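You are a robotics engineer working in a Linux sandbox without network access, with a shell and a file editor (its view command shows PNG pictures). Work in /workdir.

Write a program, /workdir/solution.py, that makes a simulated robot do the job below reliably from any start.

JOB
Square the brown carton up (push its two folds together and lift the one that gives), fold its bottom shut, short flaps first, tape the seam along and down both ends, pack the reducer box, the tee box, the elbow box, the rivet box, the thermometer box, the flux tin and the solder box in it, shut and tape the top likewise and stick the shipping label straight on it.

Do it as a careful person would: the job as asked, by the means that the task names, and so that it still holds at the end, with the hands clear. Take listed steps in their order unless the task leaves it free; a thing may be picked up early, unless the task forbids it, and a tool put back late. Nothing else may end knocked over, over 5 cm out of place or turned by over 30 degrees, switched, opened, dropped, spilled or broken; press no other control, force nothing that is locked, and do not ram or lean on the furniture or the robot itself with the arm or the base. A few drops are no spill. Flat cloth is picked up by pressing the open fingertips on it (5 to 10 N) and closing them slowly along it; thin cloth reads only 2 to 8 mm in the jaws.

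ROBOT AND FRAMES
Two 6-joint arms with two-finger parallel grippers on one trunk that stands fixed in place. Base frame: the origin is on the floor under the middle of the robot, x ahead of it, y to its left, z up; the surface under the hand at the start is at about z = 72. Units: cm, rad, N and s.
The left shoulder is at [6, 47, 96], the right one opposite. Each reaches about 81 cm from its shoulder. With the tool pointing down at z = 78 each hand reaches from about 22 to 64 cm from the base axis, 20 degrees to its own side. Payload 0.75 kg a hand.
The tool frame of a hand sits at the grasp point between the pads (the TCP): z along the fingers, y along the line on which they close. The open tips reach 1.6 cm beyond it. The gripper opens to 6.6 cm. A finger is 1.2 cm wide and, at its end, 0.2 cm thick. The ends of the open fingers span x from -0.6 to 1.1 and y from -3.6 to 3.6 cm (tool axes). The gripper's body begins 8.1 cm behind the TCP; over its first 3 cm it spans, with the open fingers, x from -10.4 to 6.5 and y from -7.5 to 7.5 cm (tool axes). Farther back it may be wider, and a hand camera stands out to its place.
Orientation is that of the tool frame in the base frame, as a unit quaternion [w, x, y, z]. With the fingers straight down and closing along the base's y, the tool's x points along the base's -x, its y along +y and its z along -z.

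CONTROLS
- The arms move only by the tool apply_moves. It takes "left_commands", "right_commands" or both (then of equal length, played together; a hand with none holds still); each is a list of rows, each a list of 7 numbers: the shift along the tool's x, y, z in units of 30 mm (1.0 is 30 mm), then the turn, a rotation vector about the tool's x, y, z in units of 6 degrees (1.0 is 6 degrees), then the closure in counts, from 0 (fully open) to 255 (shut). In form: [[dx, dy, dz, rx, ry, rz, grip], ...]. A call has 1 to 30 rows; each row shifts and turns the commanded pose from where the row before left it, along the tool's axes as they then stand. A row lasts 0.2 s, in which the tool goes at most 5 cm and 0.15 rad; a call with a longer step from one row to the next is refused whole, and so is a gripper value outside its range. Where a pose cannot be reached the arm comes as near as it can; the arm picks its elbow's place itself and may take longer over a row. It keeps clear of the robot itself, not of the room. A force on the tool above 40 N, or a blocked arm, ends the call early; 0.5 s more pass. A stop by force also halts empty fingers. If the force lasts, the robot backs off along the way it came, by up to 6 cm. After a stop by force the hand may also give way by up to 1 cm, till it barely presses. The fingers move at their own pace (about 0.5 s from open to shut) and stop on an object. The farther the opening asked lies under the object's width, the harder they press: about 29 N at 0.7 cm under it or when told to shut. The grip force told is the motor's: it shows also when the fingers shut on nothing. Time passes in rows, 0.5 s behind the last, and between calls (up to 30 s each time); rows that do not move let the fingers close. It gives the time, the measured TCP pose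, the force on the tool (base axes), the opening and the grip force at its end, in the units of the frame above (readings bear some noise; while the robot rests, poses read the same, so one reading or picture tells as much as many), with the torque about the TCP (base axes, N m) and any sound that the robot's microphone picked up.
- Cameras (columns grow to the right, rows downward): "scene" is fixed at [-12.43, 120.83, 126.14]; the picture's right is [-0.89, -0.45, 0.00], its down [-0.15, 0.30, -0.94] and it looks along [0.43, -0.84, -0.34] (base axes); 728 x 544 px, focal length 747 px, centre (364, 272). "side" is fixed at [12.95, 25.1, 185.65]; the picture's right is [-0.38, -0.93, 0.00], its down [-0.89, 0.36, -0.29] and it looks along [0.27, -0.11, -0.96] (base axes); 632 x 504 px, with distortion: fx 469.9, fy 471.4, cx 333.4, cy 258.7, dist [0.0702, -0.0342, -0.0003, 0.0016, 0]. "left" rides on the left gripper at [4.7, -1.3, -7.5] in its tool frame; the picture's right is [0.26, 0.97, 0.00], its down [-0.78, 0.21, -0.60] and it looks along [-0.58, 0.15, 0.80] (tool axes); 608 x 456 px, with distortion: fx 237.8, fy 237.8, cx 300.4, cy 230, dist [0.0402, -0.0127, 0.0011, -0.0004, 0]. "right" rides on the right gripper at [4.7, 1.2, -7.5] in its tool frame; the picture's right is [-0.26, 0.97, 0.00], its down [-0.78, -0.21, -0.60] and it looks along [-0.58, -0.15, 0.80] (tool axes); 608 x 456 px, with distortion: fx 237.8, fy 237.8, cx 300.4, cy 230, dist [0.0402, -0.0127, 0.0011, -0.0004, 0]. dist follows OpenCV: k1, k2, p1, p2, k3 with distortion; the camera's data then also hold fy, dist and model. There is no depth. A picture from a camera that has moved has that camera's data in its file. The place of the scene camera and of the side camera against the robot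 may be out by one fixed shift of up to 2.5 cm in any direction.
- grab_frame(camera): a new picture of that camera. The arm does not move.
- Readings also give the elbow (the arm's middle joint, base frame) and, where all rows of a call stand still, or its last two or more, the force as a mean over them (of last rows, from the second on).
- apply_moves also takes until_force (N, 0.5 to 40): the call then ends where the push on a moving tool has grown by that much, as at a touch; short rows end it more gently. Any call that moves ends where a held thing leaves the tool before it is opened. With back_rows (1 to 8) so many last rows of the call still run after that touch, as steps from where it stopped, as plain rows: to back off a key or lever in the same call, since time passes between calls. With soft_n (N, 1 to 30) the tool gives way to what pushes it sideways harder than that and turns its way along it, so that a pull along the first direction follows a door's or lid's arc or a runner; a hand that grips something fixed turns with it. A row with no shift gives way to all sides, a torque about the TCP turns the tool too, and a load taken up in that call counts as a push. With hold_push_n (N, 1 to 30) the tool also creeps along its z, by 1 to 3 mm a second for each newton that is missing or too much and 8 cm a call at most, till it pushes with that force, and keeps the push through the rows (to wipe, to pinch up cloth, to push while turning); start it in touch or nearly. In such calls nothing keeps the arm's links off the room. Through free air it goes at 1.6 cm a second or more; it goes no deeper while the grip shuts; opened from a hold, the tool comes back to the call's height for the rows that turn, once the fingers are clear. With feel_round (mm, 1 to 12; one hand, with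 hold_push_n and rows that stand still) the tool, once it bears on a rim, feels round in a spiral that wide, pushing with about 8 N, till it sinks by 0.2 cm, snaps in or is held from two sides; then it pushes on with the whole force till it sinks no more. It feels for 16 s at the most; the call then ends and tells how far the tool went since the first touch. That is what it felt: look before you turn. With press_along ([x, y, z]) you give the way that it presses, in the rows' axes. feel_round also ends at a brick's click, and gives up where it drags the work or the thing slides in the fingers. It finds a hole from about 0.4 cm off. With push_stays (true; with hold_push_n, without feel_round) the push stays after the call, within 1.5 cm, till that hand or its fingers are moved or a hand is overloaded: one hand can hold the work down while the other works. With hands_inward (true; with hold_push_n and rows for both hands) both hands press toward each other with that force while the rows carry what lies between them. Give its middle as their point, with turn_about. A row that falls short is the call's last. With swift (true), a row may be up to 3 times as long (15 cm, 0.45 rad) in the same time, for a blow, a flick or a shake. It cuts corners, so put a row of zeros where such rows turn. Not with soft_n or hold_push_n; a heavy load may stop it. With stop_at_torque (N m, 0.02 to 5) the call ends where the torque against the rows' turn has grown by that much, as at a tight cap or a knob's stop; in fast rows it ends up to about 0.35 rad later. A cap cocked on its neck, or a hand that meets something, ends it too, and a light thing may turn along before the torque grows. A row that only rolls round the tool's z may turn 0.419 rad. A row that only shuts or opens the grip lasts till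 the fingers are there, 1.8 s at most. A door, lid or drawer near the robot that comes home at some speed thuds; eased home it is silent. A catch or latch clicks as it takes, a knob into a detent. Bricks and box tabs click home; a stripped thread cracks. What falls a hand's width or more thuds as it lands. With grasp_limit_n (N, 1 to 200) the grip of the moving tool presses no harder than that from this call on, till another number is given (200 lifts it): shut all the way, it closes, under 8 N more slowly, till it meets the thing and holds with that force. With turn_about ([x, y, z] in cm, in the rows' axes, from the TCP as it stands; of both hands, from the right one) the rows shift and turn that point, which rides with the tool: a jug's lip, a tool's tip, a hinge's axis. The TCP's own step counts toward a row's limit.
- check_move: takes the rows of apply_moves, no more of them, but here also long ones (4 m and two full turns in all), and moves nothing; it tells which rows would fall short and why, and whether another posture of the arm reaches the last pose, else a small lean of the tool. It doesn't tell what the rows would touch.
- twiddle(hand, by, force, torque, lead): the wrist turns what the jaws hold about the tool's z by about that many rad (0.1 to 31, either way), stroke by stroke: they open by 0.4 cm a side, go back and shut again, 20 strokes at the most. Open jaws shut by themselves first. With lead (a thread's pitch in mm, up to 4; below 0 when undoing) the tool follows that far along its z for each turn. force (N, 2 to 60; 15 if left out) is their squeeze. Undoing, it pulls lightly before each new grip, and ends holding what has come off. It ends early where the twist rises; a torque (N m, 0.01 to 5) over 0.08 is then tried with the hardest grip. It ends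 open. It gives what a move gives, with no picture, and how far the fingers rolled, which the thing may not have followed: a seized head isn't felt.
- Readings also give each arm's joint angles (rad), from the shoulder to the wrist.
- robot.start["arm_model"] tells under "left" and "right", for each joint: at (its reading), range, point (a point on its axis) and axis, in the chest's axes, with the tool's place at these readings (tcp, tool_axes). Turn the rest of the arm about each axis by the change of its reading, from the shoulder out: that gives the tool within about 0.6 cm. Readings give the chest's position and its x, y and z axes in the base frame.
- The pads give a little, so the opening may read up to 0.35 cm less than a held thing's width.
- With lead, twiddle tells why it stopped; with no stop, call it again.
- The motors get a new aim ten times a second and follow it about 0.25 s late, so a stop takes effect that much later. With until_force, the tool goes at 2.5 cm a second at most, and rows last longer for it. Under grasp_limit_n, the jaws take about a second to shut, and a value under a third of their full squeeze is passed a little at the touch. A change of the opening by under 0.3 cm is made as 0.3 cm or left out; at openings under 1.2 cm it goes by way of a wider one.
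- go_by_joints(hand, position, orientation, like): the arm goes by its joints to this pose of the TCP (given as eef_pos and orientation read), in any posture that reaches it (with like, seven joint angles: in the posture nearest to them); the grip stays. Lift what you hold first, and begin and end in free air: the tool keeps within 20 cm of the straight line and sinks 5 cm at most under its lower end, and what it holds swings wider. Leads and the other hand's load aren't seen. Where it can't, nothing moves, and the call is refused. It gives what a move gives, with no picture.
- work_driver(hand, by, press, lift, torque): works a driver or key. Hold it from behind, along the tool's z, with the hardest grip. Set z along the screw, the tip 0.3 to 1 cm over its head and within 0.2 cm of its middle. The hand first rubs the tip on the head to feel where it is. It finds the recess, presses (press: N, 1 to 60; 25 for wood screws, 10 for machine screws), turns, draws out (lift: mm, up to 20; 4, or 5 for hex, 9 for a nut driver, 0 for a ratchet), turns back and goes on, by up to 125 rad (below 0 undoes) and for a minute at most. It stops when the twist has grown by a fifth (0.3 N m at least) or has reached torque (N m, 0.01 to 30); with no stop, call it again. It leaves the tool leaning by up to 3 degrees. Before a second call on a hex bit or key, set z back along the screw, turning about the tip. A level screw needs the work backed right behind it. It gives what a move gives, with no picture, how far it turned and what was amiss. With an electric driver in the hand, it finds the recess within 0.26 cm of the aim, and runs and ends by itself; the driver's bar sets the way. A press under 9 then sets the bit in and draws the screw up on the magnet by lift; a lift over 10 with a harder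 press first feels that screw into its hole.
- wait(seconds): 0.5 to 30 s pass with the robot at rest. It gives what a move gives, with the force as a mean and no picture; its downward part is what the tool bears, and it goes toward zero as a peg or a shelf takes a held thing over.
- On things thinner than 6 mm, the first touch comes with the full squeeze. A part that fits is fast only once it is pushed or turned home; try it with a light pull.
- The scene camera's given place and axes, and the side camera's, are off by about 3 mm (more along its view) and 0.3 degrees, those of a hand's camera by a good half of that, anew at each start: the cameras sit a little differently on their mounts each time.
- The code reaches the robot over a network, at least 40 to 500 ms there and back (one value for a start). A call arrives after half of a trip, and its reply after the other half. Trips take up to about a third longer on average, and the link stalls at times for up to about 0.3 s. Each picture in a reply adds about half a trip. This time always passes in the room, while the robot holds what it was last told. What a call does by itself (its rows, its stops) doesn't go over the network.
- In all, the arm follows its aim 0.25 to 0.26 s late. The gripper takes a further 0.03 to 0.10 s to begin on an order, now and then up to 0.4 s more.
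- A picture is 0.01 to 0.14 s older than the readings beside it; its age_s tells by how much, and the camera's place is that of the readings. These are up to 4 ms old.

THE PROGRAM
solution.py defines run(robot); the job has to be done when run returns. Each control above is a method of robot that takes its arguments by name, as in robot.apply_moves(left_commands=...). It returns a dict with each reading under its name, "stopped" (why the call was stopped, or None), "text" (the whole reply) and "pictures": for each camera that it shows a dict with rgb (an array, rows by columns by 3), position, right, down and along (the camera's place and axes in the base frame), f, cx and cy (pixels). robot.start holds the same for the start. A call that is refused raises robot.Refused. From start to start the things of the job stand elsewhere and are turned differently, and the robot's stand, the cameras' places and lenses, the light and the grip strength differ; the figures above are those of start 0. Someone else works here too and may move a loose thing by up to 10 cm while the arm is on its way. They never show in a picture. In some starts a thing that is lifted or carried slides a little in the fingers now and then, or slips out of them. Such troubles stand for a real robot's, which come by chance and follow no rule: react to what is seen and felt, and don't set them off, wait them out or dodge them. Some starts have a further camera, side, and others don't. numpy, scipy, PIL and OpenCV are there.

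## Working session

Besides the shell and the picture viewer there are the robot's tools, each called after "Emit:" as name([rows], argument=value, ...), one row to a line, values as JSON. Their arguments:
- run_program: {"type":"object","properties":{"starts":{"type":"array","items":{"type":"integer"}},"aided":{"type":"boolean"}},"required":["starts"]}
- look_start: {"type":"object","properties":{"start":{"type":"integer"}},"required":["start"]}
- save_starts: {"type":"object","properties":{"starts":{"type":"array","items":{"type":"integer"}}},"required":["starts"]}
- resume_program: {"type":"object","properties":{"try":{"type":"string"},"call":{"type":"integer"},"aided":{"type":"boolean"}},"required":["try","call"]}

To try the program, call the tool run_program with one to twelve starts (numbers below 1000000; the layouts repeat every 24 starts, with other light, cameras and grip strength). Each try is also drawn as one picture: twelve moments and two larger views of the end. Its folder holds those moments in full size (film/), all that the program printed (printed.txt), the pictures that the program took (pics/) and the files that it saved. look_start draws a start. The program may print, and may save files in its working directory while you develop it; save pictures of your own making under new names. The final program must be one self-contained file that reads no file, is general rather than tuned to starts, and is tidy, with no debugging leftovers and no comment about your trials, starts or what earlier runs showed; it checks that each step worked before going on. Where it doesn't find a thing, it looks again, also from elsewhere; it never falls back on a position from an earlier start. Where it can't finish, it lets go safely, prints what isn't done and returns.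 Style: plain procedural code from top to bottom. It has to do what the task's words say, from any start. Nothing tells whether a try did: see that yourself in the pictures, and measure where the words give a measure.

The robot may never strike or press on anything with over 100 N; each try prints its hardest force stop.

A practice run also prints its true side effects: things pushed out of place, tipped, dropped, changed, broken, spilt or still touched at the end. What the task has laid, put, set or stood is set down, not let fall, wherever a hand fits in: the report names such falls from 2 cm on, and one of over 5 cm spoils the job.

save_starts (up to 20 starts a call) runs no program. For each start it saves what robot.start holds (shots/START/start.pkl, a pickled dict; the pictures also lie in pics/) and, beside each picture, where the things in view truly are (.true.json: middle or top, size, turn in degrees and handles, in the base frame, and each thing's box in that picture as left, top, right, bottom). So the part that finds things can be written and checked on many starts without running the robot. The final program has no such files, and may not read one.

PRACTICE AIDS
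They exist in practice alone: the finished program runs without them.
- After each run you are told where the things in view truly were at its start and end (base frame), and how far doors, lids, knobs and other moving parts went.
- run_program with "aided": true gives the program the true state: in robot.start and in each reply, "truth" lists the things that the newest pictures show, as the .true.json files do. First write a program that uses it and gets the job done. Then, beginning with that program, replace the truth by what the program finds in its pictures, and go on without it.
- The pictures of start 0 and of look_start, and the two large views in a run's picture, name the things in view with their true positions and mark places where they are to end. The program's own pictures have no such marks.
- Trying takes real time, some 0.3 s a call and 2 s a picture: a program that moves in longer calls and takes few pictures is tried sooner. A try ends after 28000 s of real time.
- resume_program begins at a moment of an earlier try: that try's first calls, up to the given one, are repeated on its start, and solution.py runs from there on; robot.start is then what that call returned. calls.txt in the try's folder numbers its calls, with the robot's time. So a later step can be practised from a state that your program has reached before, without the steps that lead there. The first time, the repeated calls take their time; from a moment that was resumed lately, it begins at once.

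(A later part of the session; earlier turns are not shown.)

```bash
cd /workdir && sed -n 140,185p runs/092_start46/log.txt | cut -c1-220; ls runs/092_start46/v | head -80; ls runs/092_start46/film; cat dev/v.py | head -40
```

```text
[97 182] square_up:1401 l p[37.8 14.9 76 ] d[0.1 -0.2 0.3] a0 F[-4 3 3] o0.00 r p[38.6 -26.1 76.7] d[0.1 0.1 0.1] a0 F[2 1 2] o6.60
[98 184] square_up:1402 l p[37.6 15.1 75.6] d[-0.1 0 -0.1] a0 F[2 0 2] o0.00
[99 185] square_up:1403 l p[37.5 15.2 73.8] d[-0.1 0.1 0.1] a0 F[-11 13 22] o0.00 r p[38.2 -26.4 74.3] d[-0.3 -0.2 -0.3] a1 F[-4 -2 4] o6.58
felt {'left': 0.18090054072185352, 'right': -0.25131961342752335}
[100 186] square_up:1406 l p[37.5 15.1 73.8] d[-0.1 0.1 -0.1] a0 F[2 -0 -1] o0.00 r p[38.4 -26.3 74.3] d[-0.1 -0.1 -0.1] a0 F[-5 -3 5] o6.56
[101 188] square_up:1407 l p[37.6 15.1 73.8] d[-0 0 -0] a0 F[1 -1 -1] o0.00 r p[38.6 -25 74.3] d[0.1 -0.3 -0.1] a0 F[-3 -5 5] o6.56
[102 189] lift:1393 l p[37.5 14.7 74 ] d[-0.2 -0.3 0.1] a1 F[0 12 -2] o0.00 r p[38.5 -24.8 74.3] d[-0 0.2 -0 ] a0 F[4 -8 0] o6.60
overshoot (2, 12, 0) 0.5
[103 192] lift:1393 l p[37.6 14.7 74.1] d[-0.1 -0.3 0.2] a2 F[-0 15 -2] o0.00 r p[37.8 -24.7 75.9] d[-0.7 0.1 -0.5] a3 F[-0 -14 -5] o6.60
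overshoot (9, 16, -1) 0.4
[105 196] lift:1393 l p[37.8 14.8 74.1] d[0.2 -0.2 0.2] a1 F[-0 16 -3] o0.00 r p[38.3 -24.3 78 ] d[-0.3 0.1 -0.1] a2 F[2 -14 -1] o6.60
overshoot (15, 16, -1) 0.3
[107 197] lift:1393 l p[37.8 14.9 74.1] d[0.2 -0.2 0.2] a2 F[0 17 -4] o0.00 r p[38.1 -23.9 79.7] d[-0.4 -0.2 -0.4] a2 F[-2 -17 -1] o6.60
overshoot (22, 16, 3) 0.0
[108 200] lift:1393 l p[38.2 12.3 74.2] d[0.6 0.8 -0.2] a2 F[-4 15 1] o0.00 r p[38.3 -22.3 86.5] d[-0.3 -0 -0.1] a1 F[-2 -9 2] o6.60
overshoot (50, 7, 4) -0.8
[109 203] lift:1393 l p[38.4 9 74 ] d[0.9 1.2 -0.5] a2 F[1 8 -1] o0.00 r p[38.8 -15.7 91.4] d[0.1 0 0.7] a1 F[-3 -8 21] o6.60
overshoot (90, 3, 12) -1.2
[110 206] square_up:1419 l p[37.3 10 83.9] d[-0.2 0.2 -0.5] a1 F[3 -3 -4] o0.00
[111] SEEN square_up:1420 [41.5 -5.9 89.8] [0 0 0 0] 0.86 moved [0.2 -0.2 1 ]
[112 208] pin:1454 l p[41.4 2.3 95.2] d[-0.1 0.1 -0.1] a0 F[-6 4 1] o4.00
[113 211] pin:1455 l p[41.5 2.4 91.2] d[-0 0.2 0 ] a1 F[-5 -4 25] o4.00
[114 213] unpin:1461 r p[38.5 -17.7 96.4] d[-0.2 0 -0.3] a1 F[1 0 -3] o6.60
[115 217] pin:1454 r p[39.1 -6.8 95.2] d[-0.3 0 -0.1] a1 F[1 1 3] o6.00
[116 220] pin:1455 r p[39.3 -6.7 91.4] d[-0.1 0.1 0.1] a0 F[2 -10 24] o5.96
[117 223] unpin:1461 l p[41.8 4.4 96.6] d[0.3 0.2 -0.6] a0 F[0 -1 -3] o4.00
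[118 224] lock_square:1476 l p[41.7 4.5 102.6] d[0.2 0.3 -0.7] a0 F[1 -1 -3] o4.00
[119 228] lock_square:1476 l p[31.6 20.9 88 ] d[0.2 -0.1 -0.4] a1 F[1 -0 2] o4.00
[120 229] lock_square:1476 l p[31.2 11 81.7] d[-0.2 0 -0.7] a1 F[-2 1 3] o0.00
[121] SEEN lock_square:1477 [41.5 -5.4 89.8] [0 0 0 0] 0.96 moved [0 0.5 0 ]
[122 233] lock_square:1480 l p[36.8 2.1 81.9] d[-1 -0.4 -0.5] a1 F[-12 6 4] o0.00
[123] SEEN lock_square:1481 [41.6 -5.5 89 ] [100 0 0 0] 0.97 moved [0.1 -0 -0.8]
lock angle 98
[124 237] lock_square:1487 l p[32 13.8 81.8] d[-0.2 0.2 -0.6] a1 F[2 -1 -4] o0.00
[125 240] unpin:1461 r p[39.5 -8.9 97 ] d[0.1 -0.1 -0.4] a1 F[-0 -1 -5] o6.00
TUBE 88 [41.6 -5.3 89 ] [0.7, 0.61, 0.57, 0.85] None
CHECKPOINT 2 stand it on its top call 125 cpu 37
slant left (54, 45) 0.45
[127 245] carry_round:1558 l p[39.4 12.4 86.5] d[-0.2 0.2 -0.7] a1 F[5 -2 -4] o3.80
slant right (54, 45) 0.45
[128 248] carry_round:1558 r p[39.2 -22.7 94.3] d[0.3 0.1 -0.8] a1 F[5 2 -3] o6.00
[129 249] carry_round:1558 r p[38.9 -23.1 88.9] d[-0.1 -0.3 -0.3] a1 F[2 1 3] o3.78
[130] SEEN carry_round:1559 [41.7 -5.2 90.4] [55 0 0 0] 0.88 moved [0.1 0.1 1.4]
[131 250] carry_round:1560 l p[39.4 10.7 80.4] d[0.2 -0.1 0.2] a1 F[-4 4 3] o3.80 r p[39.5 -21.3 81.9] d[0.1 -0 -0.3] a0 F[-3 -1 3] o3.78
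[132 252] carry_round:1561 l p[38.7 8.3 80.1] d[-0.6 -0.4 -0 ] a1 F[-5 15 3] o3.80 r p[39.5 -19 82 ] d[-0 0.3 -0.1] a1 F[-4 -12 3] o3.80
[133 257] carry_round:1562 l p[38.1 12.8 87.6] d[-0.3 -0.2 -0.1] a1 F[-5 15 1] o3.80 r p[40.5 -14.8 87.8] d[0.2 0.2 0 ] a2 F[-2 -14 2] o3.78
002_left.pkl
002_left.png
003_right.pkl
003_right.png
004_side.pkl
004_side.png
006_left.pkl
006_left.png
007_right.pkl
007_right.png
009_left.pkl
009_left.png
010_right.pkl
010_right.png
012_left.pkl
012_left.png
013_right.pkl
013_right.png
015_left.pkl
015_left.png
016_right.pkl
016_right.png
018_left.pkl
018_left.png
019_right.pkl
019_right.png
020_side.pkl
020_side.png
027_side.pkl
027_side.png
036_side.pkl
036_side.png
038_side.pkl
038_side.png
042_side.pkl
042_side.png
043_scene.pkl
043_scene.png
050_side.pkl
050_side.png
055_side.pkl
055_side.png
056_scene.pkl
056_scene.png
063_side.pkl
063_side.png
070_side.pkl
070_side.png
080_side.pkl
080_side.png
081_scene.pkl
081_scene.png
088_side.pkl
088_side.png
095_side.pkl
095_side.png
104_side.pkl
104_side.png
106_side.pkl
106_side.png
111_side.pkl
111_side.png
121_side.pkl
121_side.png
123_side.pkl
123_side.png
126_side.pkl
126_side.png
130_side.pkl
130_side.png
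136_side.pkl
136_side.png
143_side.pkl
143_side.png
148_side.pkl
148_side.png
161_side.pkl
161_side.png
169_side.pkl
169_side.png
00_0s.png
01_62s.png
02_97s.png
03_136s.png
04_186s.png
05_262s.png
06_331s.png
07_463s.png
08_647s.png
09_803s.png
10_945s.png
11_996s.png
# v.py cols width run start n1 n2 ... (n or n:x,y,w): montage of the program's own pictures
import sys,glob,cv2,numpy as np
cols,w=int(sys.argv[1]),int(sys.argv[2]); out=[]; a=sys.argv[3:]; D=None
for t in a:
    if '_' in t and ':' not in t: r,s=t.split('_'); D=f'/workdir/runs/{r}_start{s}'; continue
    n,*c=t.split(':')
    f=(sorted(glob.glob(f'{D}/film/*'))[int(n[1:])] if n[0]=='f' else min(glob.glob(f'{D}/v/*.png'),key=lambda f:abs(int(f.split('/')[-1].split('_')[0])-int(n)))); im=cv2.imread(f)
    if c: x,y,k=map(int,c[0].split(',')); im=im[y:y+k*3//4,x:x+k]
    if f.endswith(('left.png','right.png')): im=im[::-1,::-1]
    im=cv2.resize(im,(w,w*3//4),interpolation=cv2.INTER_CUBIC if w>im.shape[1] else cv2.INTER_AREA); cv2.putText(im,D.split('/')[-1].replace('start','')+' '+f.split('/')[-1][:-4],(3,14),0,0.5,(255,0,255),1); out.append(im)
while len(out)%cols: out.append(out[0]*0)
cv2.imwrite('/tmp/m.png',np.vstack([np.hstack(out[i:i+cols]) for i in range(0,len(out),cols)]))
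```

```bash
cd /workdir && cat dev/src/50_survey.py dev/src/55_things.py
```

```text
# ---------------------------------------------------------------- surveying the table

BOARD = TABLE + 1.2
FLAT_THINGS = {"carton": (41, 27.1), "order board": (21, 32), "tape board": (27, 34)}
CAMERA_ERROR = np.repeat([0.005, 1.2], 3)  # turn and shift of a camera on its mount
HAND_ERROR = np.r_[np.repeat([0.003, 0.15], 3), 0.0025, 0.0025, 0.0015, [0.04] * 3]  # ... and of the tool
MAP = grid(np.arange(5, 90, 0.5), np.arange(-75, 85, 0.5), [0]).reshape(170, 320, 3)


def from_above(views, image_of, height):
    """A map of the plane at this height, made from an image of each view; NaN where none sees it."""
    maps = np.array([sample(image_of(view), project(view, MAP + height * Z)) for view in views])
    seen = np.isfinite(maps).sum(0)
    return np.where(seen > 0, np.nansum(maps, 0) / np.maximum(seen, 1), np.nan).astype(np.float32)


def find_rectangle(likeness, size, yaws, allowed=True, rim=1.5):
    """Pose and score of the rectangle that is most alike within and least alike just outside."""
    cells = span(np.hypot(*size) / 2 + rim, 0.5)
    offsets = grid(cells, cells, [0]).reshape(len(cells), len(cells), 3)
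    best = (None, -np.inf)
    for yaw in yaws:
        gap = (np.abs(offsets @ turn(Z, yaw))[..., :2] - vec(*size) / 2).max(-1)
        inside, outside = (gap < 0) & (gap > -2 * rim), (gap >= 0) & (gap < rim)
        kernel = (inside / inside.sum() - outside / outside.sum()).astype(np.float32)
        score = np.where(allowed, cv2.filter2D(np.nan_to_num(likeness), -1, kernel), -np.inf)
        cell = np.unravel_index(score.argmax(), score.shape)
        if score[cell] > best[1]:
            best = (vec(*MAP[cell][:2], yaw), float(score[cell]))
    return best


def greenness(view):
    """An image in which card and boards stand out from the wooden table, whatever the light."""
    return np.where(view.dark, np.nan, view.green).astype(np.float32)


def find_flat_things(views):
    """Rough poses of the flat carton, of the board left of it and of the board right of it."""
    green = from_above(views, greenness, BOARD)
    warmth = from_above(views, lambda view: view.warmth, BOARD)
    middle = gap_to_block(MAP[..., :2], (30, -50), (70, 50)) < 0
    wood = np.nanpercentile(green[middle], 20)
    warm = np.nanpercentile(warmth[middle], 75)
    card = np.clip((green - wood) / 0.06, 0, 1) * (warmth > 0.55 * warm)
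    board = np.clip((green - wood) / 0.08, 0, 1) * (warmth < 0.4 * warm) + 0.5 * (warmth < 0.4 * warm)
    things = {}
    for name, likeness, yaws, left, right in (("carton", card, range(-150, -30, 3), 25, -25),
                                              ("order board", board / 1.5, range(0, 180, 3), 65, 20),
                                              ("tape board", board / 1.5, range(-130, -50, 3), -15, -60)):
        allowed = gap_to_block(MAP[..., :2], (25, right), (65, left)) < 0
        things[name], score = find_rectangle(likeness, FLAT_THINGS[name], yaws, allowed)
        note("   found", name, things[name], round(score, 2))  #D
        check(score > 0.2, f"the {name} is not to be seen")
    return things


def flat_outline(name, pose, eye):
    """Edges, running anticlockwise, at which a flat thing meets the table as seen from the eye."""
    long, wide = vec(*FLAT_THINGS[name]) / 2
    if name == "carton":
        sides = [((long, -4.5), (long, 4.5), [(0, 0.6), (0, 1.3)]), ((-long, 4.5), (-long, -4.5), [(0, 0), (0, 0.7)])]
        for a, b, rims in ((-19.5, -12, [(0, 0), (0, 0.35), (-0.35, 0.85)]), (-12, -4, [(0, 0), (0, 0.35), (-0.35, 1.15)]),
                           (-3, 3, [(0, 0), (0, 1.35)]), (4, 19.5, [(-0.35, 0.3), (0, 1), (0, 1.35)])):
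            sides += [((a, -wide), (b, -wide), rims), ((b, wide), (a, wide), rims)]
    else:
        corners = [(long, wide), (-long, wide), (-long, -wide), (long, -wide)]
        sides = [(a, b, [(0, 0), (0, BOARD - TABLE)]) for a, b in zip(corners, corners[1:] + corners[:1])]
    eye = (eye - vec(pose[0], pose[1], TABLE)) @ turn(Z, pose[2])
    edges = []
    for a, b, rims in sides:
        a, b = vec(*a, 0), vec(*b, 0)
        outward = unit(np.cross(b - a, Z))
        out, up = max(rims, key=lambda rim: (rim[0] - (eye - a) @ outward) / (eye[2] - rim[1]))
        shift = out * outward + (TABLE + up) * Z
        edges.append(line(a + shift, b + shift, 0.8))
    return np.vstack(edges)


def flat_edges(things, outlines):
    parts = [edges_at(outline, pose) for outline, pose in zip(outlines, things)]
    return np.vstack([part[0] for part in parts]), np.vstack([part[1] for part in parts])


def aim_view(view, things):
    """Turns a hand camera's pose till the outlines of the flat things fall on their images."""
    outlines = [flat_outline(name, pose, view.t) for name, pose in zip(FLAT_THINGS, things)]
    points, tangents = flat_edges(things, outlines)
    near = (points - view.t) @ view.R[:, 2] > 0.5 * np.linalg.norm(points - view.t, axis=1)
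    points, tangents = points[near][::2], tangents[near][::2]
    normals = across(view, points, tangents)[1]
    image = cv2.GaussianBlur(greenness(view), (7, 7), 1.7)
    turns = view.R @ rotation(np.radians(grid(span(9, 1), span(9, 1), span(9, 1.5))))
    pixels = project(view, points, (turns, view.t))
    steps = sample(image, pixels - 5 * normals) - sample(image, pixels + 5 * normals)
    view.R = turns[np.nansum(np.clip(steps, -0.05, 0.05), 1).argmax()]


def match_outlines(view, things, window):
    """Finds the flat things' edges within so many pixels; returns a function for the misfit of other poses."""
    outlines = [flat_outline(name, pose, view.t) for name, pose in zip(FLAT_THINGS, things)]
    pixels, normals = across(view, *flat_edges(things, outlines))
    offsets = span(window + 3, 0.5)
    profiles = sample(greenness(view), pixels[:, None] + offsets[:, None] * normals[:, None])
    steps = np.lib.stride_tricks.sliding_window_view(profiles, 13, 1) @ np.r_[[1] * 6, 0, [-1] * 6] / 6
    best = np.nan_to_num(steps).argmax(1)
    found = np.isfinite(steps).all(1) & (steps.max(1) > 0.025) & (best > 0) & (best < steps.shape[1] - 1)
    peak = np.maximum(steps - 0.7 * steps.max(1, keepdims=True), 0) * (np.abs(np.arange(steps.shape[1]) - best[:, None]) < 5)
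    targets = pixels[found] + (peak[found] @ offsets[6:-6] / peak[found].sum(1))[:, None] * normals[found]

    def misfit(pose, others):
        points = flat_edges(others, outlines)[0][found]
        return ((project(view, points, pose) - targets) * normals[found]).sum(1)
    return misfit


def fit_view(view, things):
    """Fits one camera's pose to the outlines; returns the misfit function of the edges it has found."""
    R, t = view.R, view.t
    x = np.zeros(6)
    for window in (10, 7, 5):
        misfit = match_outlines(view, things, window)
        x = least_squares(lambda x: misfit((R @ rotation(x[:3]), t + x[3:]), things),
                          x, 0, np.repeat([0.05, 1.5], 3), window / 4)
        view.R, view.t = R @ rotation(x[:3]), t + x[3:]
    return misfit


def fit_table(views, things, misfits, scales):
    """Fits the errors of cameras and joints, and the poses of the flat things, to all views at once.

    Each picture gets a little play in the joints, and each camera an allowance for the blur of its edges.
    """
    cameras = sorted({view.camera for view in views})
    sigmas = [HAND_ERROR if camera in HANDS else CAMERA_ERROR for camera in cameras]
    sigmas += [np.tile([3, 3, 5], 3), np.full(len(cameras), 1.0), np.full(6 * len(views), 0.003)]
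    cuts = np.cumsum([len(sigma) for sigma in sigmas])[:-1]
    middle = np.r_[np.zeros(cuts[-3]), things.ravel(), np.zeros(len(cameras) + 6 * len(views))]
    x = np.concatenate([S.errors[camera] for camera in cameras] + [middle[cuts[-3]:]])

    def unpack(x):
        *errors, others, blur, play = np.split(x, cuts)
        errors = dict(zip(cameras, errors))
        poses = [camera_pose(view, errors[view.camera], slack) for view, slack in zip(views, play.reshape(-1, 6))]
        return errors, others.reshape(3, 3), dict(zip(cameras, blur)), poses

    def residuals(x):
        _, others, blur, poses = unpack(x)
        return np.concatenate([misfit(pose, others) + blur[view.camera]
                               for view, misfit, pose in zip(views, misfits, poses)])

    for scale in scales:
        x = least_squares(residuals, x, middle, np.concatenate(sigmas), scale, 1)
    errors, things, _, poses = unpack(x)
    S.errors.update(errors)
    for view, pose in zip(views, poses):
        view.R, view.t = pose
    return things, float(np.median(np.abs(residuals(x))))


def table_colours(views, things):
    """The colours in which these views show the bare table round the carton, and the rims of the boards."""
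    gaps = [gap_to_block(((MAP - vec(x, y, 0)) @ turn(Z, yaw))[..., :2], -vec(*size) / 2, vec(*size) / 2)
            for (x, y, yaw), size in zip(things, FLAT_THINGS.values())]
    bare = MAP[(np.min(gaps, 0) > 2) & (gaps[0] < 8) & (MAP[..., 0] > 28)] + TABLE * Z
    boards = MAP[np.abs(np.min(gaps[1:], 0) + 1.2) < 0.5] + BOARD * Z
    medians = []
    for points in (bare, boards):
        colours = np.vstack([sample(np.dstack([view.light, view.warmth, greenness(view)]), project(view, points))
                             for view in views])
        medians.append(np.median(colours[np.isfinite(colours).all(1)], 0))
    return medians


def calibrate(overview, hand_views):
    """Finds the flat things, and from them how far the cameras and joints are off their readings."""
    things = np.array(list(find_flat_things(overview).values()))
    for window in (8, 5):
        things, _ = fit_table(overview, things, [match_outlines(view, things, window) for view in overview], (3, 1))
    for view in hand_views:
        aim_view(view, things)
    views = overview + hand_views
    misfits = [match_outlines(view, things, 4) for view in overview] + [fit_view(view, things) for view in hand_views]
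    things, misfit = fit_table(views, things, misfits, (30, 10, 4, 2))
    for window in (6, 4):
        things, misfit = fit_table(views, things, [match_outlines(view, things, window) for view in views], (1.5, 0.8))
    note("   calibrated", round(misfit, 2), things.ravel(), *[np.degrees(joint_offsets(h, S.errors[h])) for h in HANDS], S.errors[overview[0].camera][3:])  #D
    check(misfit < 1, "the pictures do not agree with each other")
    for camera in {view.camera for view in views}:
        S.wood[camera], S.board[camera] = table_colours([view for view in views if view.camera == camera], things)
    return dict(zip(FLAT_THINGS, things))


# ---------------------------------------------------------------- finding the things

# The carton is 24 x 17 inside. Its pose is that of its middle, with the azimuth of its seam toward the left end.
HALF_LENGTH, HALF_WIDTH, HALF_HEIGHT, FLAP, CARD = 12.0, 8.5, 5.05, 8.5, 0.35
# A stance: the turn about the seam, the length below the walls, the middle's z and the angle at the left fold.
Stance = namedtuple("Stance", "tilt skirt height fold", defaults=(90,))
LYING = Stance(-90, FLAP, TABLE + HALF_WIDTH + CARD)
BOTTOM_UP = Stance(0, FLAP, TABLE + FLAP + HALF_HEIGHT)
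HALF_TURNED = Stance(-90, CARD, TABLE + HALF_WIDTH + CARD)
UPRIGHT = Stance(0, CARD / 2, TABLE + CARD / 2 + HALF_HEIGHT)
FLAP_SIDES = ((X, HALF_LENGTH, HALF_WIDTH, CARD), (-X, HALF_LENGTH, HALF_WIDTH, CARD),
              (-Y, HALF_WIDTH, HALF_LENGTH, 0), (Y, HALF_WIDTH, HALF_LENGTH, 0))  # left, right, back, front


def carton_faces(stance, angles):
    """The four walls, then the four upper flaps folded in by these angles."""
    walls, flaps = [], []
    for (out, far, half, lower), angle in zip(FLAP_SIDES, angles):
        along = np.cross(Z, out)
        walls.append((out * (far + CARD) - along * (half + 0.2) + (HALF_HEIGHT - lower) * Z,
                      2 * (half + 0.2) * along, (lower - 2 * HALF_HEIGHT - stance.skirt) * Z))
        hinge = out * far + (HALF_HEIGHT - lower) * Z + 0.25 * (out * cos(angle) + Z * sin(angle))
        flaps.append((hinge - along * (half - 0.1), 2 * (half - 0.1) * along, FLAP * (Z * cos(angle) - out * sin(angle))))
    shear = np.column_stack([X, Y, sin(stance.fold) * Z - cos(stance.fold) * X])
    axes, middle = shear @ turn(X, stance.tilt), (TABLE + CARD) * Z + shear[:, 2] * (stance.height - TABLE - CARD)
    return [(axes @ o + middle, axes @ u, axes @ v) for o, u, v in walls + flaps]


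def carton_parts(stance, angles, choices, eye):
    """The edges in sight of the walls, and of each flap at each of the angles that it may have."""
    faces = carton_faces(stance, angles)
    walls = [edge for o, u, v in faces[:4] for edge in (line(o, o + v), line(o + v, o + u + v))]
    parts = [[sided_edges(np.vstack(walls), faces, eye)]]
    for i, choice in enumerate(choices):
        parts.append([])
        for angle in choice:
            o, u, v = carton_faces(stance, [angle] * 4)[4 + i]
            edges = [line(o, o + v), line(o + u, o + u + v), line(o + v, o + u + v)]
            hinge = [line(faces[i][0], faces[i][0] + faces[i][1])]
            broad = abs(unit(np.cross(u, v)) @ unit(o + u / 2 - eye)) > 0.15
            covered = i < 2 and min(angles[2:]) > 80
            edges = hinge if covered else edges + hinge * int(angle > 22 and broad)
            parts[-1].append(sided_edges(np.vstack(edges), faces[:4 + i] + faces[5 + i:] + [(o, u, v)], eye))
    return parts


def cut_edge_angle(views, stance, pose, side, least, most):
    """A flap's angle, from where the zigzag of its cut edge shows."""
    def zigzag(angle):
        o, u, v = carton_faces(stance, [angle] * 4)[4 + side]
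        points = placed(line(o + v, o + u + v, 0.5)[:, :3], pose)
        return sum(np.percentile(np.nan_to_num(sample(view.grain, project(view, points))), 35) for view in views)
    return max(np.arange(least, most + 1, 2.0), key=zigzag)


def fit_carton(views, stance, pose, flaps, reach=3.0):
    """The carton's pose, its flaps' angles and the share of its edges seen.

    Each flap is given by its angle, or by the least and the greatest that it may have.
    """
    for view in views:
        view.background = S.background
    choices = [np.arange(f[0], f[1] + 1, 4.0) if np.ndim(f) else [f] for f in flaps]
    angles = [np.mean(f) for f in flaps]
    for reach, swing, step in ((reach, 3 * reach, 0.4 + reach / 30), (1, 3, 0.25), (0.3, 1.2, 0.1)):
        pose, chosen, share = search(views, lambda eye: carton_parts(stance, angles, choices, eye), pose, reach, swing, step)
        angles = [choice[k] for choice, k in zip(choices, chosen[1:])]
        if step < 0.5:
            choices = [a + span(4, 2) if len(choice) > 1 else choice for a, choice in zip(angles, choices)]
    angles[2:] = [cut_edge_angle(views, stance, pose, side, *flaps[side]) if np.ndim(flaps[side]) else flaps[side] for side in (2, 3)]
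    return pose, angles, share


# Colours as light, warmth and green, measured from those of the table or of the boards.
FROM_WOOD = [("blue", -0.1, -0.87, 0.1), ("green", -0.15, -0.42, 0.28), ("yellow", -0.03, 0.4, 0.23),
             ("red", -0.05, 0.15, -0.2), ("red", -0.45, 0.55, -0.45), ("white", 0.33, -0.38, 0.02),
             ("orange", -0.15, 0.5, 0.02), ("brown", 0, 0, 0.02), ("brown", -0.45, 0.05, 0.02)]
FROM_BOARD = [("black", -0.05, 0.02, -0.06), ("black", -0.35, 0.02, -0.06), ("black", -0.8, 0, -0.05),
              ("board", 0.05, 0, 0), ("board", -0.25, 0, 0.01)]
ITEMS = {"reducer box": ("blue", 7.2, 4.6, 4.0), "tee box": ("green", 7.0, 4.4, 3.2),
         "elbow box": ("yellow", 6.6, 4.2, 2.8), "rivet box": ("red", 5.2, 3.6, 2.6),
         "thermometer box": ("white", 7.4, 4.4, 3.0), "flux tin": ("orange", 4.4, 4.4, 2.8),
         "solder box": ("black", 4.8, 4.4, 3.6)}


def coloured(view, colour):
    """1 where the picture has this colour or one of these, and NaN where the robot is in the way."""
    known = [(name, ground[view.camera] + values) for ground, colours in ((S.wood, FROM_WOOD), (S.board, FROM_BOARD))
             for name, *values in colours]
    if view.nearest is None:
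        image = np.dstack([view.light, view.warmth, view.green])
        view.nearest = np.argmin([(((image - np.float32(values)) * np.float32([1, 1, 3])) ** 2).sum(2) for _, values in known], 0)
    return np.where(robot_in(view), np.float32("nan"), np.float32([name in colour for name, _ in known])[view.nearest])


def painted(view, colour):
    """The image of a colour with its gaps of the width of letters filled."""
    image = coloured(view, colour)
    width = int(1.1 * view.picture["f"] / (view.t[2] - TABLE)) // 2 * 2 + 1
    white = cv2.dilate(coloured(view, "white"), np.ones((3, 3))) > 0
    return np.where(white & np.isfinite(image), cv2.morphologyEx(np.nan_to_num(image), cv2.MORPH_CLOSE, np.ones((width, width))), image)


def patches_of(colour, views, height):
    """A map of how much each place looks like the top of a small thing of this colour and height."""
    top, foot = (from_above(views, partial(painted, colour=colour), BOARD + up) for up in (height - 0.2, 0.3))
    large = cv2.morphologyEx(np.nan_to_num(top, nan=1), cv2.MORPH_OPEN, cv2.getStructuringElement(cv2.MORPH_ELLIPSE, (21, 21)))
    return np.nan_to_num(top - large) * (0.55 + 0.45 * np.nan_to_num(foot, nan=1))


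def near(place, reach):
    return np.linalg.norm(MAP[..., :2] - place[:2], axis=-1) < reach


def is_round(name, size):
    return name == "flux tin" and size[0] == size[1]


def item_edges(name, size, level, eye):
    length, width, height = size
    if is_round(name, size):
        return ring((0, 0, level + height), width / 2, 0.3)
    faces = block_faces((-length / 2, -width / 2, level), (length / 2, width / 2, level + height))
    return sided_edges(rims(faces, 0.4), faces, eye)


def find_item(name, size, views, place, reach):
    """The pose of an item within reach of a place, and how surely it is there (1 is sure)."""
    length, width, height = size
    likeness = patches_of(ITEMS[name][0], views, height)
    if name == "flux tin":  # its lid shines as pale as the table
        likeness = np.maximum(likeness, 0.7 * patches_of(("orange", "brown"), views, height))
    swing, quarters = (0, [0]) if is_round(name, size) else (45 if length - width < 1 else 15, [0, 90])
    allowed, fits = near(place, reach), [(place, 0)]
    for _ in range(3):
        rough, score = find_rectangle(likeness, (length, width), range(0, 180, 6), allowed, 1.2)
        if score < 0.1 or fits[-1][1] > 1.1:
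            break
        allowed = allowed & ~near(rough, 4)
        for quarter in quarters:
            pose, share = locate(views, partial(item_edges, name, size, level_at(rough)), rough + (0, 0, quarter), 1.2, swing,
                                 lambda view: 0.6 * np.nan_to_num(painted(view, ITEMS[name][0])))
            fits.append((pose, (2 if is_round(name, size) else 1.5) * np.sqrt(score * max(share, 0))))
            note("   found", name, size, pose, round(score, 2), round(share, 2))  #D
    return max(fits, key=lambda fit: fit[1])


# The gun's own axes run along its handle to the roller, toward its roll, and along the roller.
ROLLER, ROLL, HANDLE = vec(14.2, -5.1, 0), vec(3.8, 0.9, 0), vec(-9.15, -1.8, 0)
GUN_LIES = BOARD + 2.9


def gun_edges(eye):
    handle = [line(vec(-15, side, GUN_LIES + 1.5), vec(-4, side, GUN_LIES + 1.5), 0.5) for side in (-2.9, -0.7)]
    return np.vstack([ring(ROLL + (GUN_LIES + 2.6) * Z, radius, 0.5) for radius in (5.35, 3.3)] + handle)


def find_gun(views, place, reach):
    """The pose of the tape gun lying on its side within reach of a place, or None."""
    red = from_above(views, partial(coloured, colour="red"), GUN_LIES + 1)
    pose, score = find_rectangle(red, (12, 2.6), range(-60, 75, 4), near(place[:2] + HANDLE[:2], reach), 1.2)
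    if score < 0.4:
        return None
    pose[:2] = placed(-HANDLE, pose)[:2]
    pose, share = locate(views, gun_edges, pose, 2.1, 8)
    note("   found gun", pose, round(score, 2), round(share, 2))  #D
    return pose if share > 0.3 else None


LABEL_SIZE, LABEL_LIES = vec(11.4, 7.6), BOARD + 7.5


def find_label(views, place, reach, height):
    """The pose of the label at this height within reach of a place, or None."""
    white = from_above(views, partial(coloured, colour="white"), height)
    pose, score = find_rectangle(white, LABEL_SIZE, place[2] + span(48, 4), near(place, reach), 1.0)
    if score < 0.3:
        return None
    edges = rims(block_faces((*-LABEL_SIZE / 2, height - 1), (*LABEL_SIZE / 2, height))[:1], 0.5)
    pose, share = locate(views, lambda eye: edges, pose, 1.2, 6)
    note("   found label", pose, round(score, 2), round(share, 2))  #D
    return pose if share > 0.3 else None
```

```bash
cd /workdir/dev && python3 v.py 3 520 092_46 36:150,150,400 38:150,150,400 42:150,150,400 43 50:150,150,400 55:150,150,400 56 80:150,150,400 81
```

```text
(no output)
```

View /tmp/m.png

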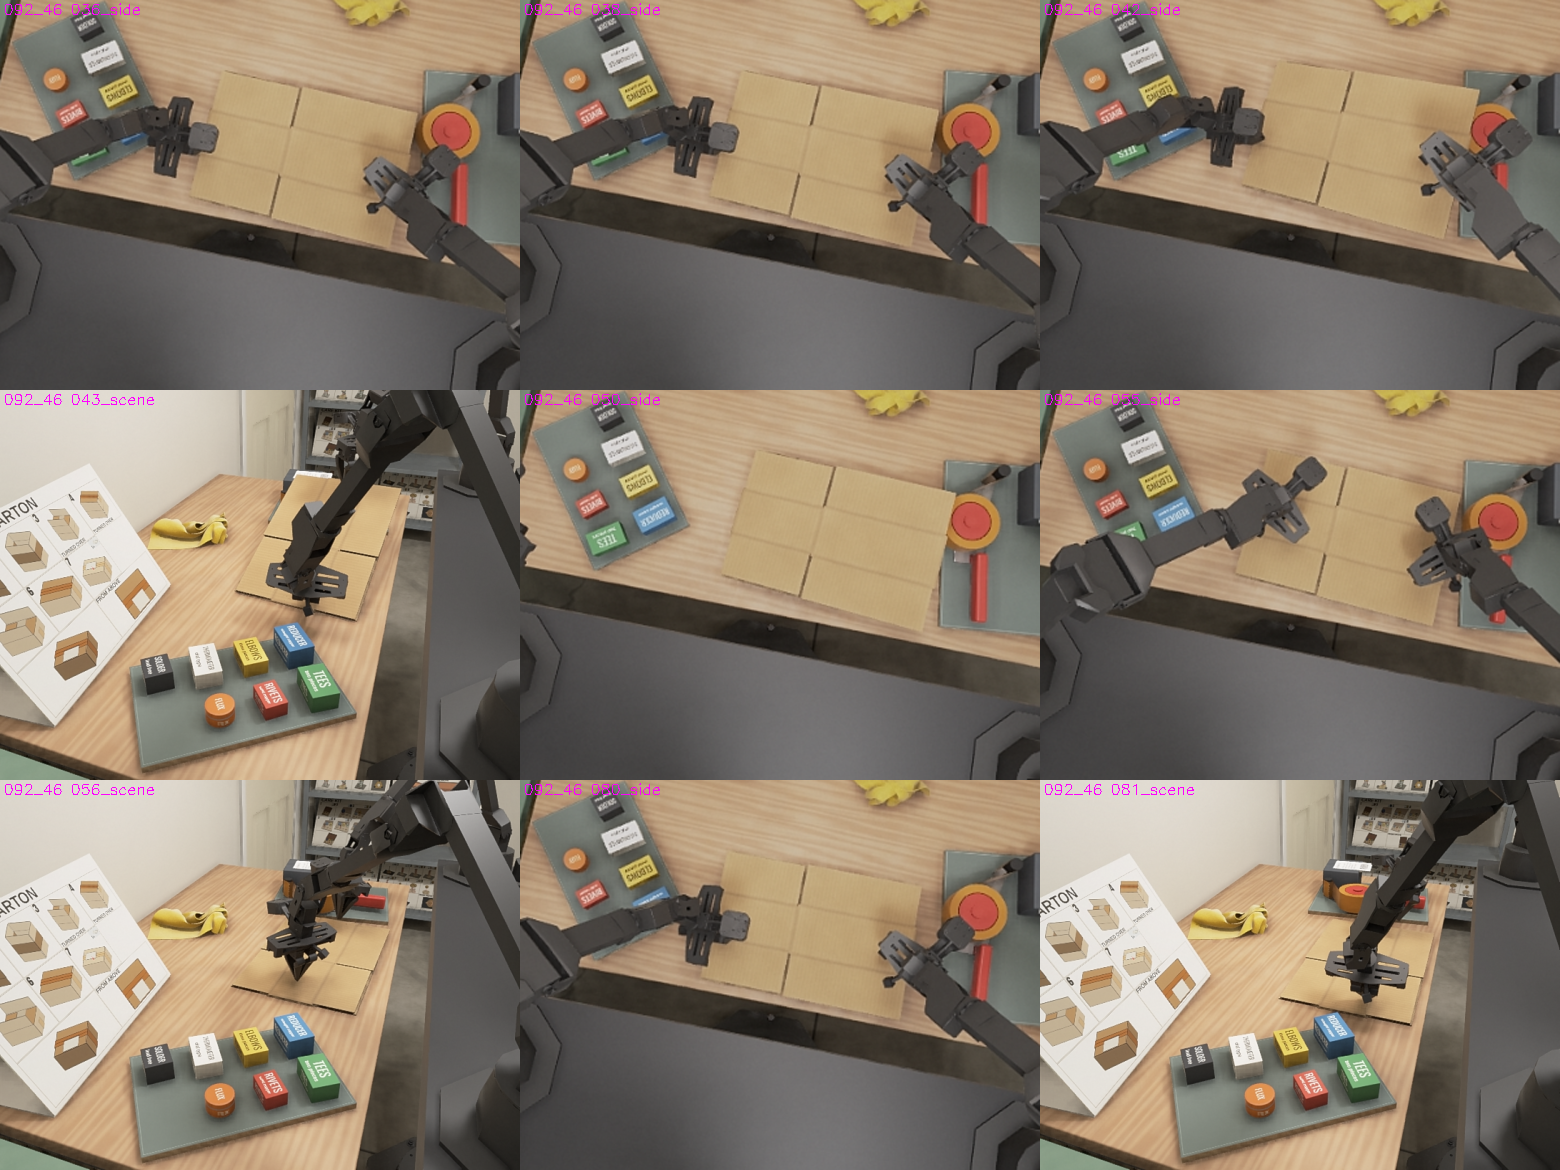

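```bash
cd /workdir && cat dev/src/60_table.py; cat dev/src/95_run.py
```

```text
# ---------------------------------------------------------------- what stands where

DISC = ((5.35, 2.2), (4.2, 4.2), (2.2, 5.35))
GUN_PARTS = [(ROLL - vec(a, b, 2.9), ROLL + vec(a, b, 2.7)) for a, b in DISC] + [
    (HANDLE - vec(6.15, 1.1, 1.7), HANDLE + vec(6.15, 1.1, 1.7)), (vec(10, -6.3, -2.9), vec(15.4, -2.5, 2.7))]
LOOKOUTS = [((38, -14, 106), (42, -14), 0), ((28, -32, 102), (44, -18), 20), ((48, -22, 99), (43, -8), 60),
            ((33, -16, 97), (45, -30), -55), ((50, -38, 104), (43, -20), -90), ((42, -44, 100), (46, -40), 10)]


def parts_of(name):
    """The blocks, in its own axes, that stand for a thing on the table."""
    if name == "tape gun":
        return [(low + GUN_LIES * Z, high + GUN_LIES * Z) for low, high in GUN_PARTS]
    if name == "label feeder":
        return [((-1.8, -6, TABLE), (8.6, 6, LABEL_LIES)), ((-5.7, -3.8, LABEL_LIES - 0.2), (0, 3.8, LABEL_LIES))]
    length, width, height = S.sizes[name]
    return [((-length / 2, -width / 2, TABLE), (length / 2, width / 2, BOARD + height))]


def blocks_of(names):
    return [(vec(*S.things[name][:2], 0), turn(Z, S.things[name][2]), low, high)
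            for name in names if name in S.things for low, high in parts_of(name)]


def level_at(place):
    """The height of the board or table at a place."""
    return BOARD if gaps(vec(*place[:2], TABLE + 0.5), blocks_of(["order board", "tape board"])) < 0 else TABLE


def carton_blocks(pose, flaps):
    blocks = []
    for o, u, v in carton_faces(S.stance, flaps):
        axes = turn(Z, pose[2]) @ np.column_stack([unit(u), unit(v), unit(np.cross(u, v))])
        blocks.append((placed(o, pose), axes, (0, 0, -0.2), (norm(u), norm(v), 0.2)))
    return blocks


def surroundings(without=()):
    """Blocks for the table, the robot, what stands at the back of the table, and the loose things."""
    fixed = [((0, -90, 0), (99, 90, TABLE)), ((-40, -65, 0), (17, 65, 83)), ((S.back, -25, 0), (99, 10, 77)),
             ((S.back + 4, -8, 0), (99, 75, 85)), ((S.back + 9, -8, 0), (99, 75, 98))]
    return [(0 * Z, np.eye(3), *block) for block in fixed] + blocks_of(set(S.things) - set(without))


def obstacles():
    return surroundings() + (carton_blocks(S.carton, S.flaps) if S.stance else [])


def lookout(hand, place, target, swing):
    """A pose from which a hand's camera sees a place on the table; all three are given for the right hand."""
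    mirror = vec(1, MIRROR[hand], 1)
    p = mirror * place
    return Aim(p, frame(mirror * vec(*target, TABLE) - p - 7.5 * Z, heading(90 + swing * MIRROR[hand])) @ turn(Y, 12))


def park(hand):
    """Takes a hand up and aside, out of the way and out of the overview."""
    travel(hand, Aim(vec(30, -42 * MIRROR[hand], 103), leaning(20 * MIRROR[hand], 10)), may_park=False)


def overview():
    return [look(S.overview)]


def survey():
    """Looks at the table from several places, which calibrates arms and cameras, and finds the things."""
    hand_views, views = [], []
    for place, target, swing in LOOKOUTS:
        goals = {hand: postures(hand, *lookout(hand, place, target, swing)[:2])[0] for hand in HANDS}
        play({hand: [Row(q, OPEN, np.zeros(6)) for q in joint_rows(hand, S.arm[hand].q, goals[hand])] for hand in HANDS})
        hand_views += [look(hand) for hand in HANDS]
        views = views or overview()
    views += overview()
    S.things = calibrate(views[1:], hand_views)
    views[0].R, views[0].t = views[1].R, views[1].t
    flat = placed(CORNERS * vec(22, 15, 1) + BOARD * Z, S.things["carton"])
    S.background = fine_slopes(views[1]) * (1 - silhouette(views[1], flat))
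    for hand in HANDS:
        S.arm[hand].q = true_joints(hand)
    board = S.things["tape board"]
    gun = find_gun(views, board, 22)
    label = find_label(views, vec(*board[:2], board[2] + 90), 20, LABEL_LIES)
    check(gun is not None and label is not None, "the tape gun or the label is not to be seen")
    S.things.update({"tape gun": gun, "label feeder": label})
    for name in ITEMS:
        pose, certainty = find_item(name, S.sizes[name], views + hand_views[-4::2], S.things["order board"], 19)
        if certainty > 0.62:
            S.things[name], S.back = pose, max(S.back, pose[0] + 5)
    compare_things()  #D


def see_flat_things():
    """Finds the flat carton and the boards anew."""
    views = overview()
    things = np.array(list(find_flat_things(views).values()))
    for window in (8, 5, 4):
        misfit = match_outlines(views[0], things, window)
        things = least_squares(lambda x: misfit(None, x.reshape(3, 3)), things.ravel(), things.ravel(),
                               np.tile([3, 3, 5], 3), window / 4).reshape(3, 3)
    S.things["carton"] = things[0]
    compare_things()  #D


def see_tube():
    """Finds the lying carton however far it has sprung back, and tells whether it stands square."""
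    flat = S.things.pop("carton", None)
    pose = S.carton if flat is None else vec(*placed((-5, 0, 0), flat)[:2], flat[2] + 180)
    views = overview()
    fits = {fold: fit_carton(views, LYING._replace(fold=fold), pose, [55 * (fold > 80), 0, 0, 0], 15 if S.failures else 9)
            for fold in (2, 18, 32, 88)}
    fold = max(fits, key=lambda fold: fits[fold][2])
    note("   TUBE", fold, fits[fold][0], [round(fit[2], 2) for fit in fits.values()], true_carton(), truth_line())  #D
    S.carton, S.flaps, _ = fits[fold]
    S.stance = LYING if fold > 80 else None
    if not S.stance:
        S.things["carton"] = vec(*placed((-8.5, 0, 0), S.carton)[:2], S.carton[2] - 180)
        S.sizes["carton"] = *FLAT_THINGS["carton"], 17 * sin(fold - 2)
    return fold > 80


def see_carton(*flaps):
    """Finds the carton anew; each flap is given by its angle or by the range in which it may be.

    The first look after a failure allows for any turn.
    """
    flaps = flaps or S.flaps
    views = overview()
    pose, angles, share = fit_carton(views, S.stance, S.carton, flaps)
    if share < 0.55 or norm((pose - S.carton) * vec(1, 1, 0.3)) > 2.6:
        for turned, reach in ((0, 11), (-45, 15), (45, 15))[:3 if S.unsure else 1]:
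            wide = fit_carton(views, S.stance, S.carton + turned * Z, flaps, reach)
            pose, angles, share = wide if wide[2] > share + 0.03 + 0.001 * abs(turned) else (pose, angles, share)
    compare_carton(pose, angles, share)  #D
    check(share > 0.25, "the carton is not where it should be")
    S.carton, S.flaps, S.unsure = pose, angles, False


def top_of(view, stance, pose):
    """How the carton looks from above: "open" and dark within, "taped" with a stripe along it, or "plain"."""
    height = stance.height + (HALF_WIDTH if stance.tilt else HALF_HEIGHT + FLAP * (stance == UPRIGHT))
    points = placed(grid(span(9, 0.5), span(5.5, 0.5) + FLAP / 2 * (stance == HALF_TURNED), [height]), pose)
    image = cv2.GaussianBlur(np.dstack([view.light, view.warmth]), (0, 0), 1.5)
    colours = sample(np.where(robot_in(view)[..., None], np.float32("nan"), image), project(view, points))
    colours = colours[np.isfinite(colours[:, 0])]
    if len(colours) < 0.2 * len(points):
        return "hidden"
    dark, spread = S.wood[view.camera][0] - colours[:, 0].mean(), np.ptp(np.percentile(colours, (10, 90), 0), 0).sum()
    note("   top", tuple(stance)[:2], pose, "dark %.2f spread %.2f" % (dark, spread))  #D
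    return "open" if dark > 0.15 else "taped" if spread > 0.13 else "plain"


def see_stance(choices):
    """Finds the carton after a turn. Its outline is much the same any way up, so the choices go by its top."""
    view = look(S.overview)
    fits = {top: fit_carton([view], stance, S.carton, flaps, 15 if S.failures else 9) for top, (stance, flaps) in choices.items()}
    top = max(fits, key=lambda top: fits[top][2] + (top_of(view, choices[top][0], fits[top][0]) == top))
    note("   STANCE", top, [round(fit[2], 2) for fit in fits.values()]); compare_carton(*fits[top])  #D
    check(fits[top][2] > 0.25, "the carton is not where it should be")
    S.stance, (S.carton, S.flaps, _), S.unsure = choices[top][0], fits[top], False


def confirm_carton(allowed=3):
    """Looks whether the carton still stands where the hands are about to take it.

    They may hide too much of it, so the last tries go by the look with the hands parked.
    """
    if S.failures < 2:
        before = S.carton
        see_carton()
        check(norm((S.carton - before) * vec(1, 1, 0.2)) < allowed, "the carton has moved")


def footprint_gap(pose, length, width):
    """The distance from the boards of a rectangle on the table."""
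    outline = block_points((-length / 2, -width / 2, TABLE + 0.5), (length / 2, width / 2, TABLE + 0.6))
    return gaps(placed(outline, pose), blocks_of(["order board", "tape board"])).min()


def free_spot(x, y, azimuth):
    """The place nearest to x, y at which the carton stands well clear of the boards."""
    def cost(pose):
        return norm((pose - (x, y, azimuth)) * vec(1.5, 1, 0)) + 4 * max(0, 2.5 - footprint_gap(pose, 25, 18))
    return min(grid(x + span(2, 1), y + span(10, 0.5), [azimuth]), key=cost)

# ---------------------------------------------------------------- the job

TRIES = 4


def closing(end):
    return [(f"fold the short {end} flaps and the far one", fold_first_flaps), (f"fold the near {end} flap", fold_near_flap),
            (f"tape the {end} seam", tape_seam)]


STEPS = [("look over the table", survey), ("square the carton up", square_and_lock), ("stand it on its top", stand_up),
         *closing("bottom"), ("turn the carton over", turn_over), ("spread the top flaps", spread_long_flaps),
         *[(f"pack the {name}", partial(pack, name)) for name in ITEMS],
         *closing("top"), ("stick the label on", stick_label)]


def begin(robot):
    S.robot, S.reply, S.heard = robot, robot.start, []
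    S.overview = "side" if "side" in robot.start["pictures"] else "scene"
    S.errors = {"left": np.zeros(12), "right": np.zeros(12), S.overview: np.zeros(6)}
    S.wood, S.board, S.things, S.stance, S.back, S.background = {}, {}, {}, None, 59.0, 0
    S.sizes = {name: item[1:] for name, item in ITEMS.items()} | {name: (*size, 0) for name, size in FLAT_THINGS.items()}
    S.arm = {hand: SimpleNamespace(opening=OPEN, load=[], put_back=None) for hand in HANDS}
    for hand in HANDS:
        adopt(hand)


def stand_back(hand):
    """Puts back what a hand still holds, lets go and takes the hand out of the way."""
    arm = S.arm[hand]
    for _ in range(3):
        with suppress(Trouble, S.robot.Refused):
            if arm.put_back:
                move(rest=3, **{hand: shifted(aimed(hand), 0 * Z)})
                if opening_of(hand) > 1:
                    arm.put_back()
                arm.load, arm.put_back = [], None
            loose = Aim(*aimed(hand)[:2], max(arm.opening, 2.5))
            move(rest=2, **{hand: loose})
            if loose.p[2] < 100:
                move(step=2, **{hand: shifted(backed(loose, 7), 3 * Z)})
            park(hand)
            return


def carry_out(words, step):
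    """Tries a step a few times, each time from what is then seen. Tells whether it was done."""
    for S.failures in range(TRIES):
        S.unsure = S.failures > 0
        try:
            step()
            return True
        except (Trouble, S.robot.Refused) as trouble:
            print(f"Trying to {words}: {trouble}")
            note("TROUBLE", words, trouble, S.reply["text"][:300] if S.reply["stopped"] else ""); peek("side", "scene")  #D
        for hand in reversed(HANDS):
            stand_back(hand)
        if any(arm.put_back for arm in S.arm.values()):
            break
    return False


def run(robot):
    robot = Spy(robot)  #D
    begin(robot)
    for number, (words, step) in enumerate(STEPS):
        if not checkpoint(number, words): continue  #D
        if not carry_out(words, step):
            print("Not done:", "; ".join(words for words, _ in STEPS[number:]))
            return
    checkpoint(len(STEPS), "end")  #D
    print("The carton is packed, taped and labelled.")
```

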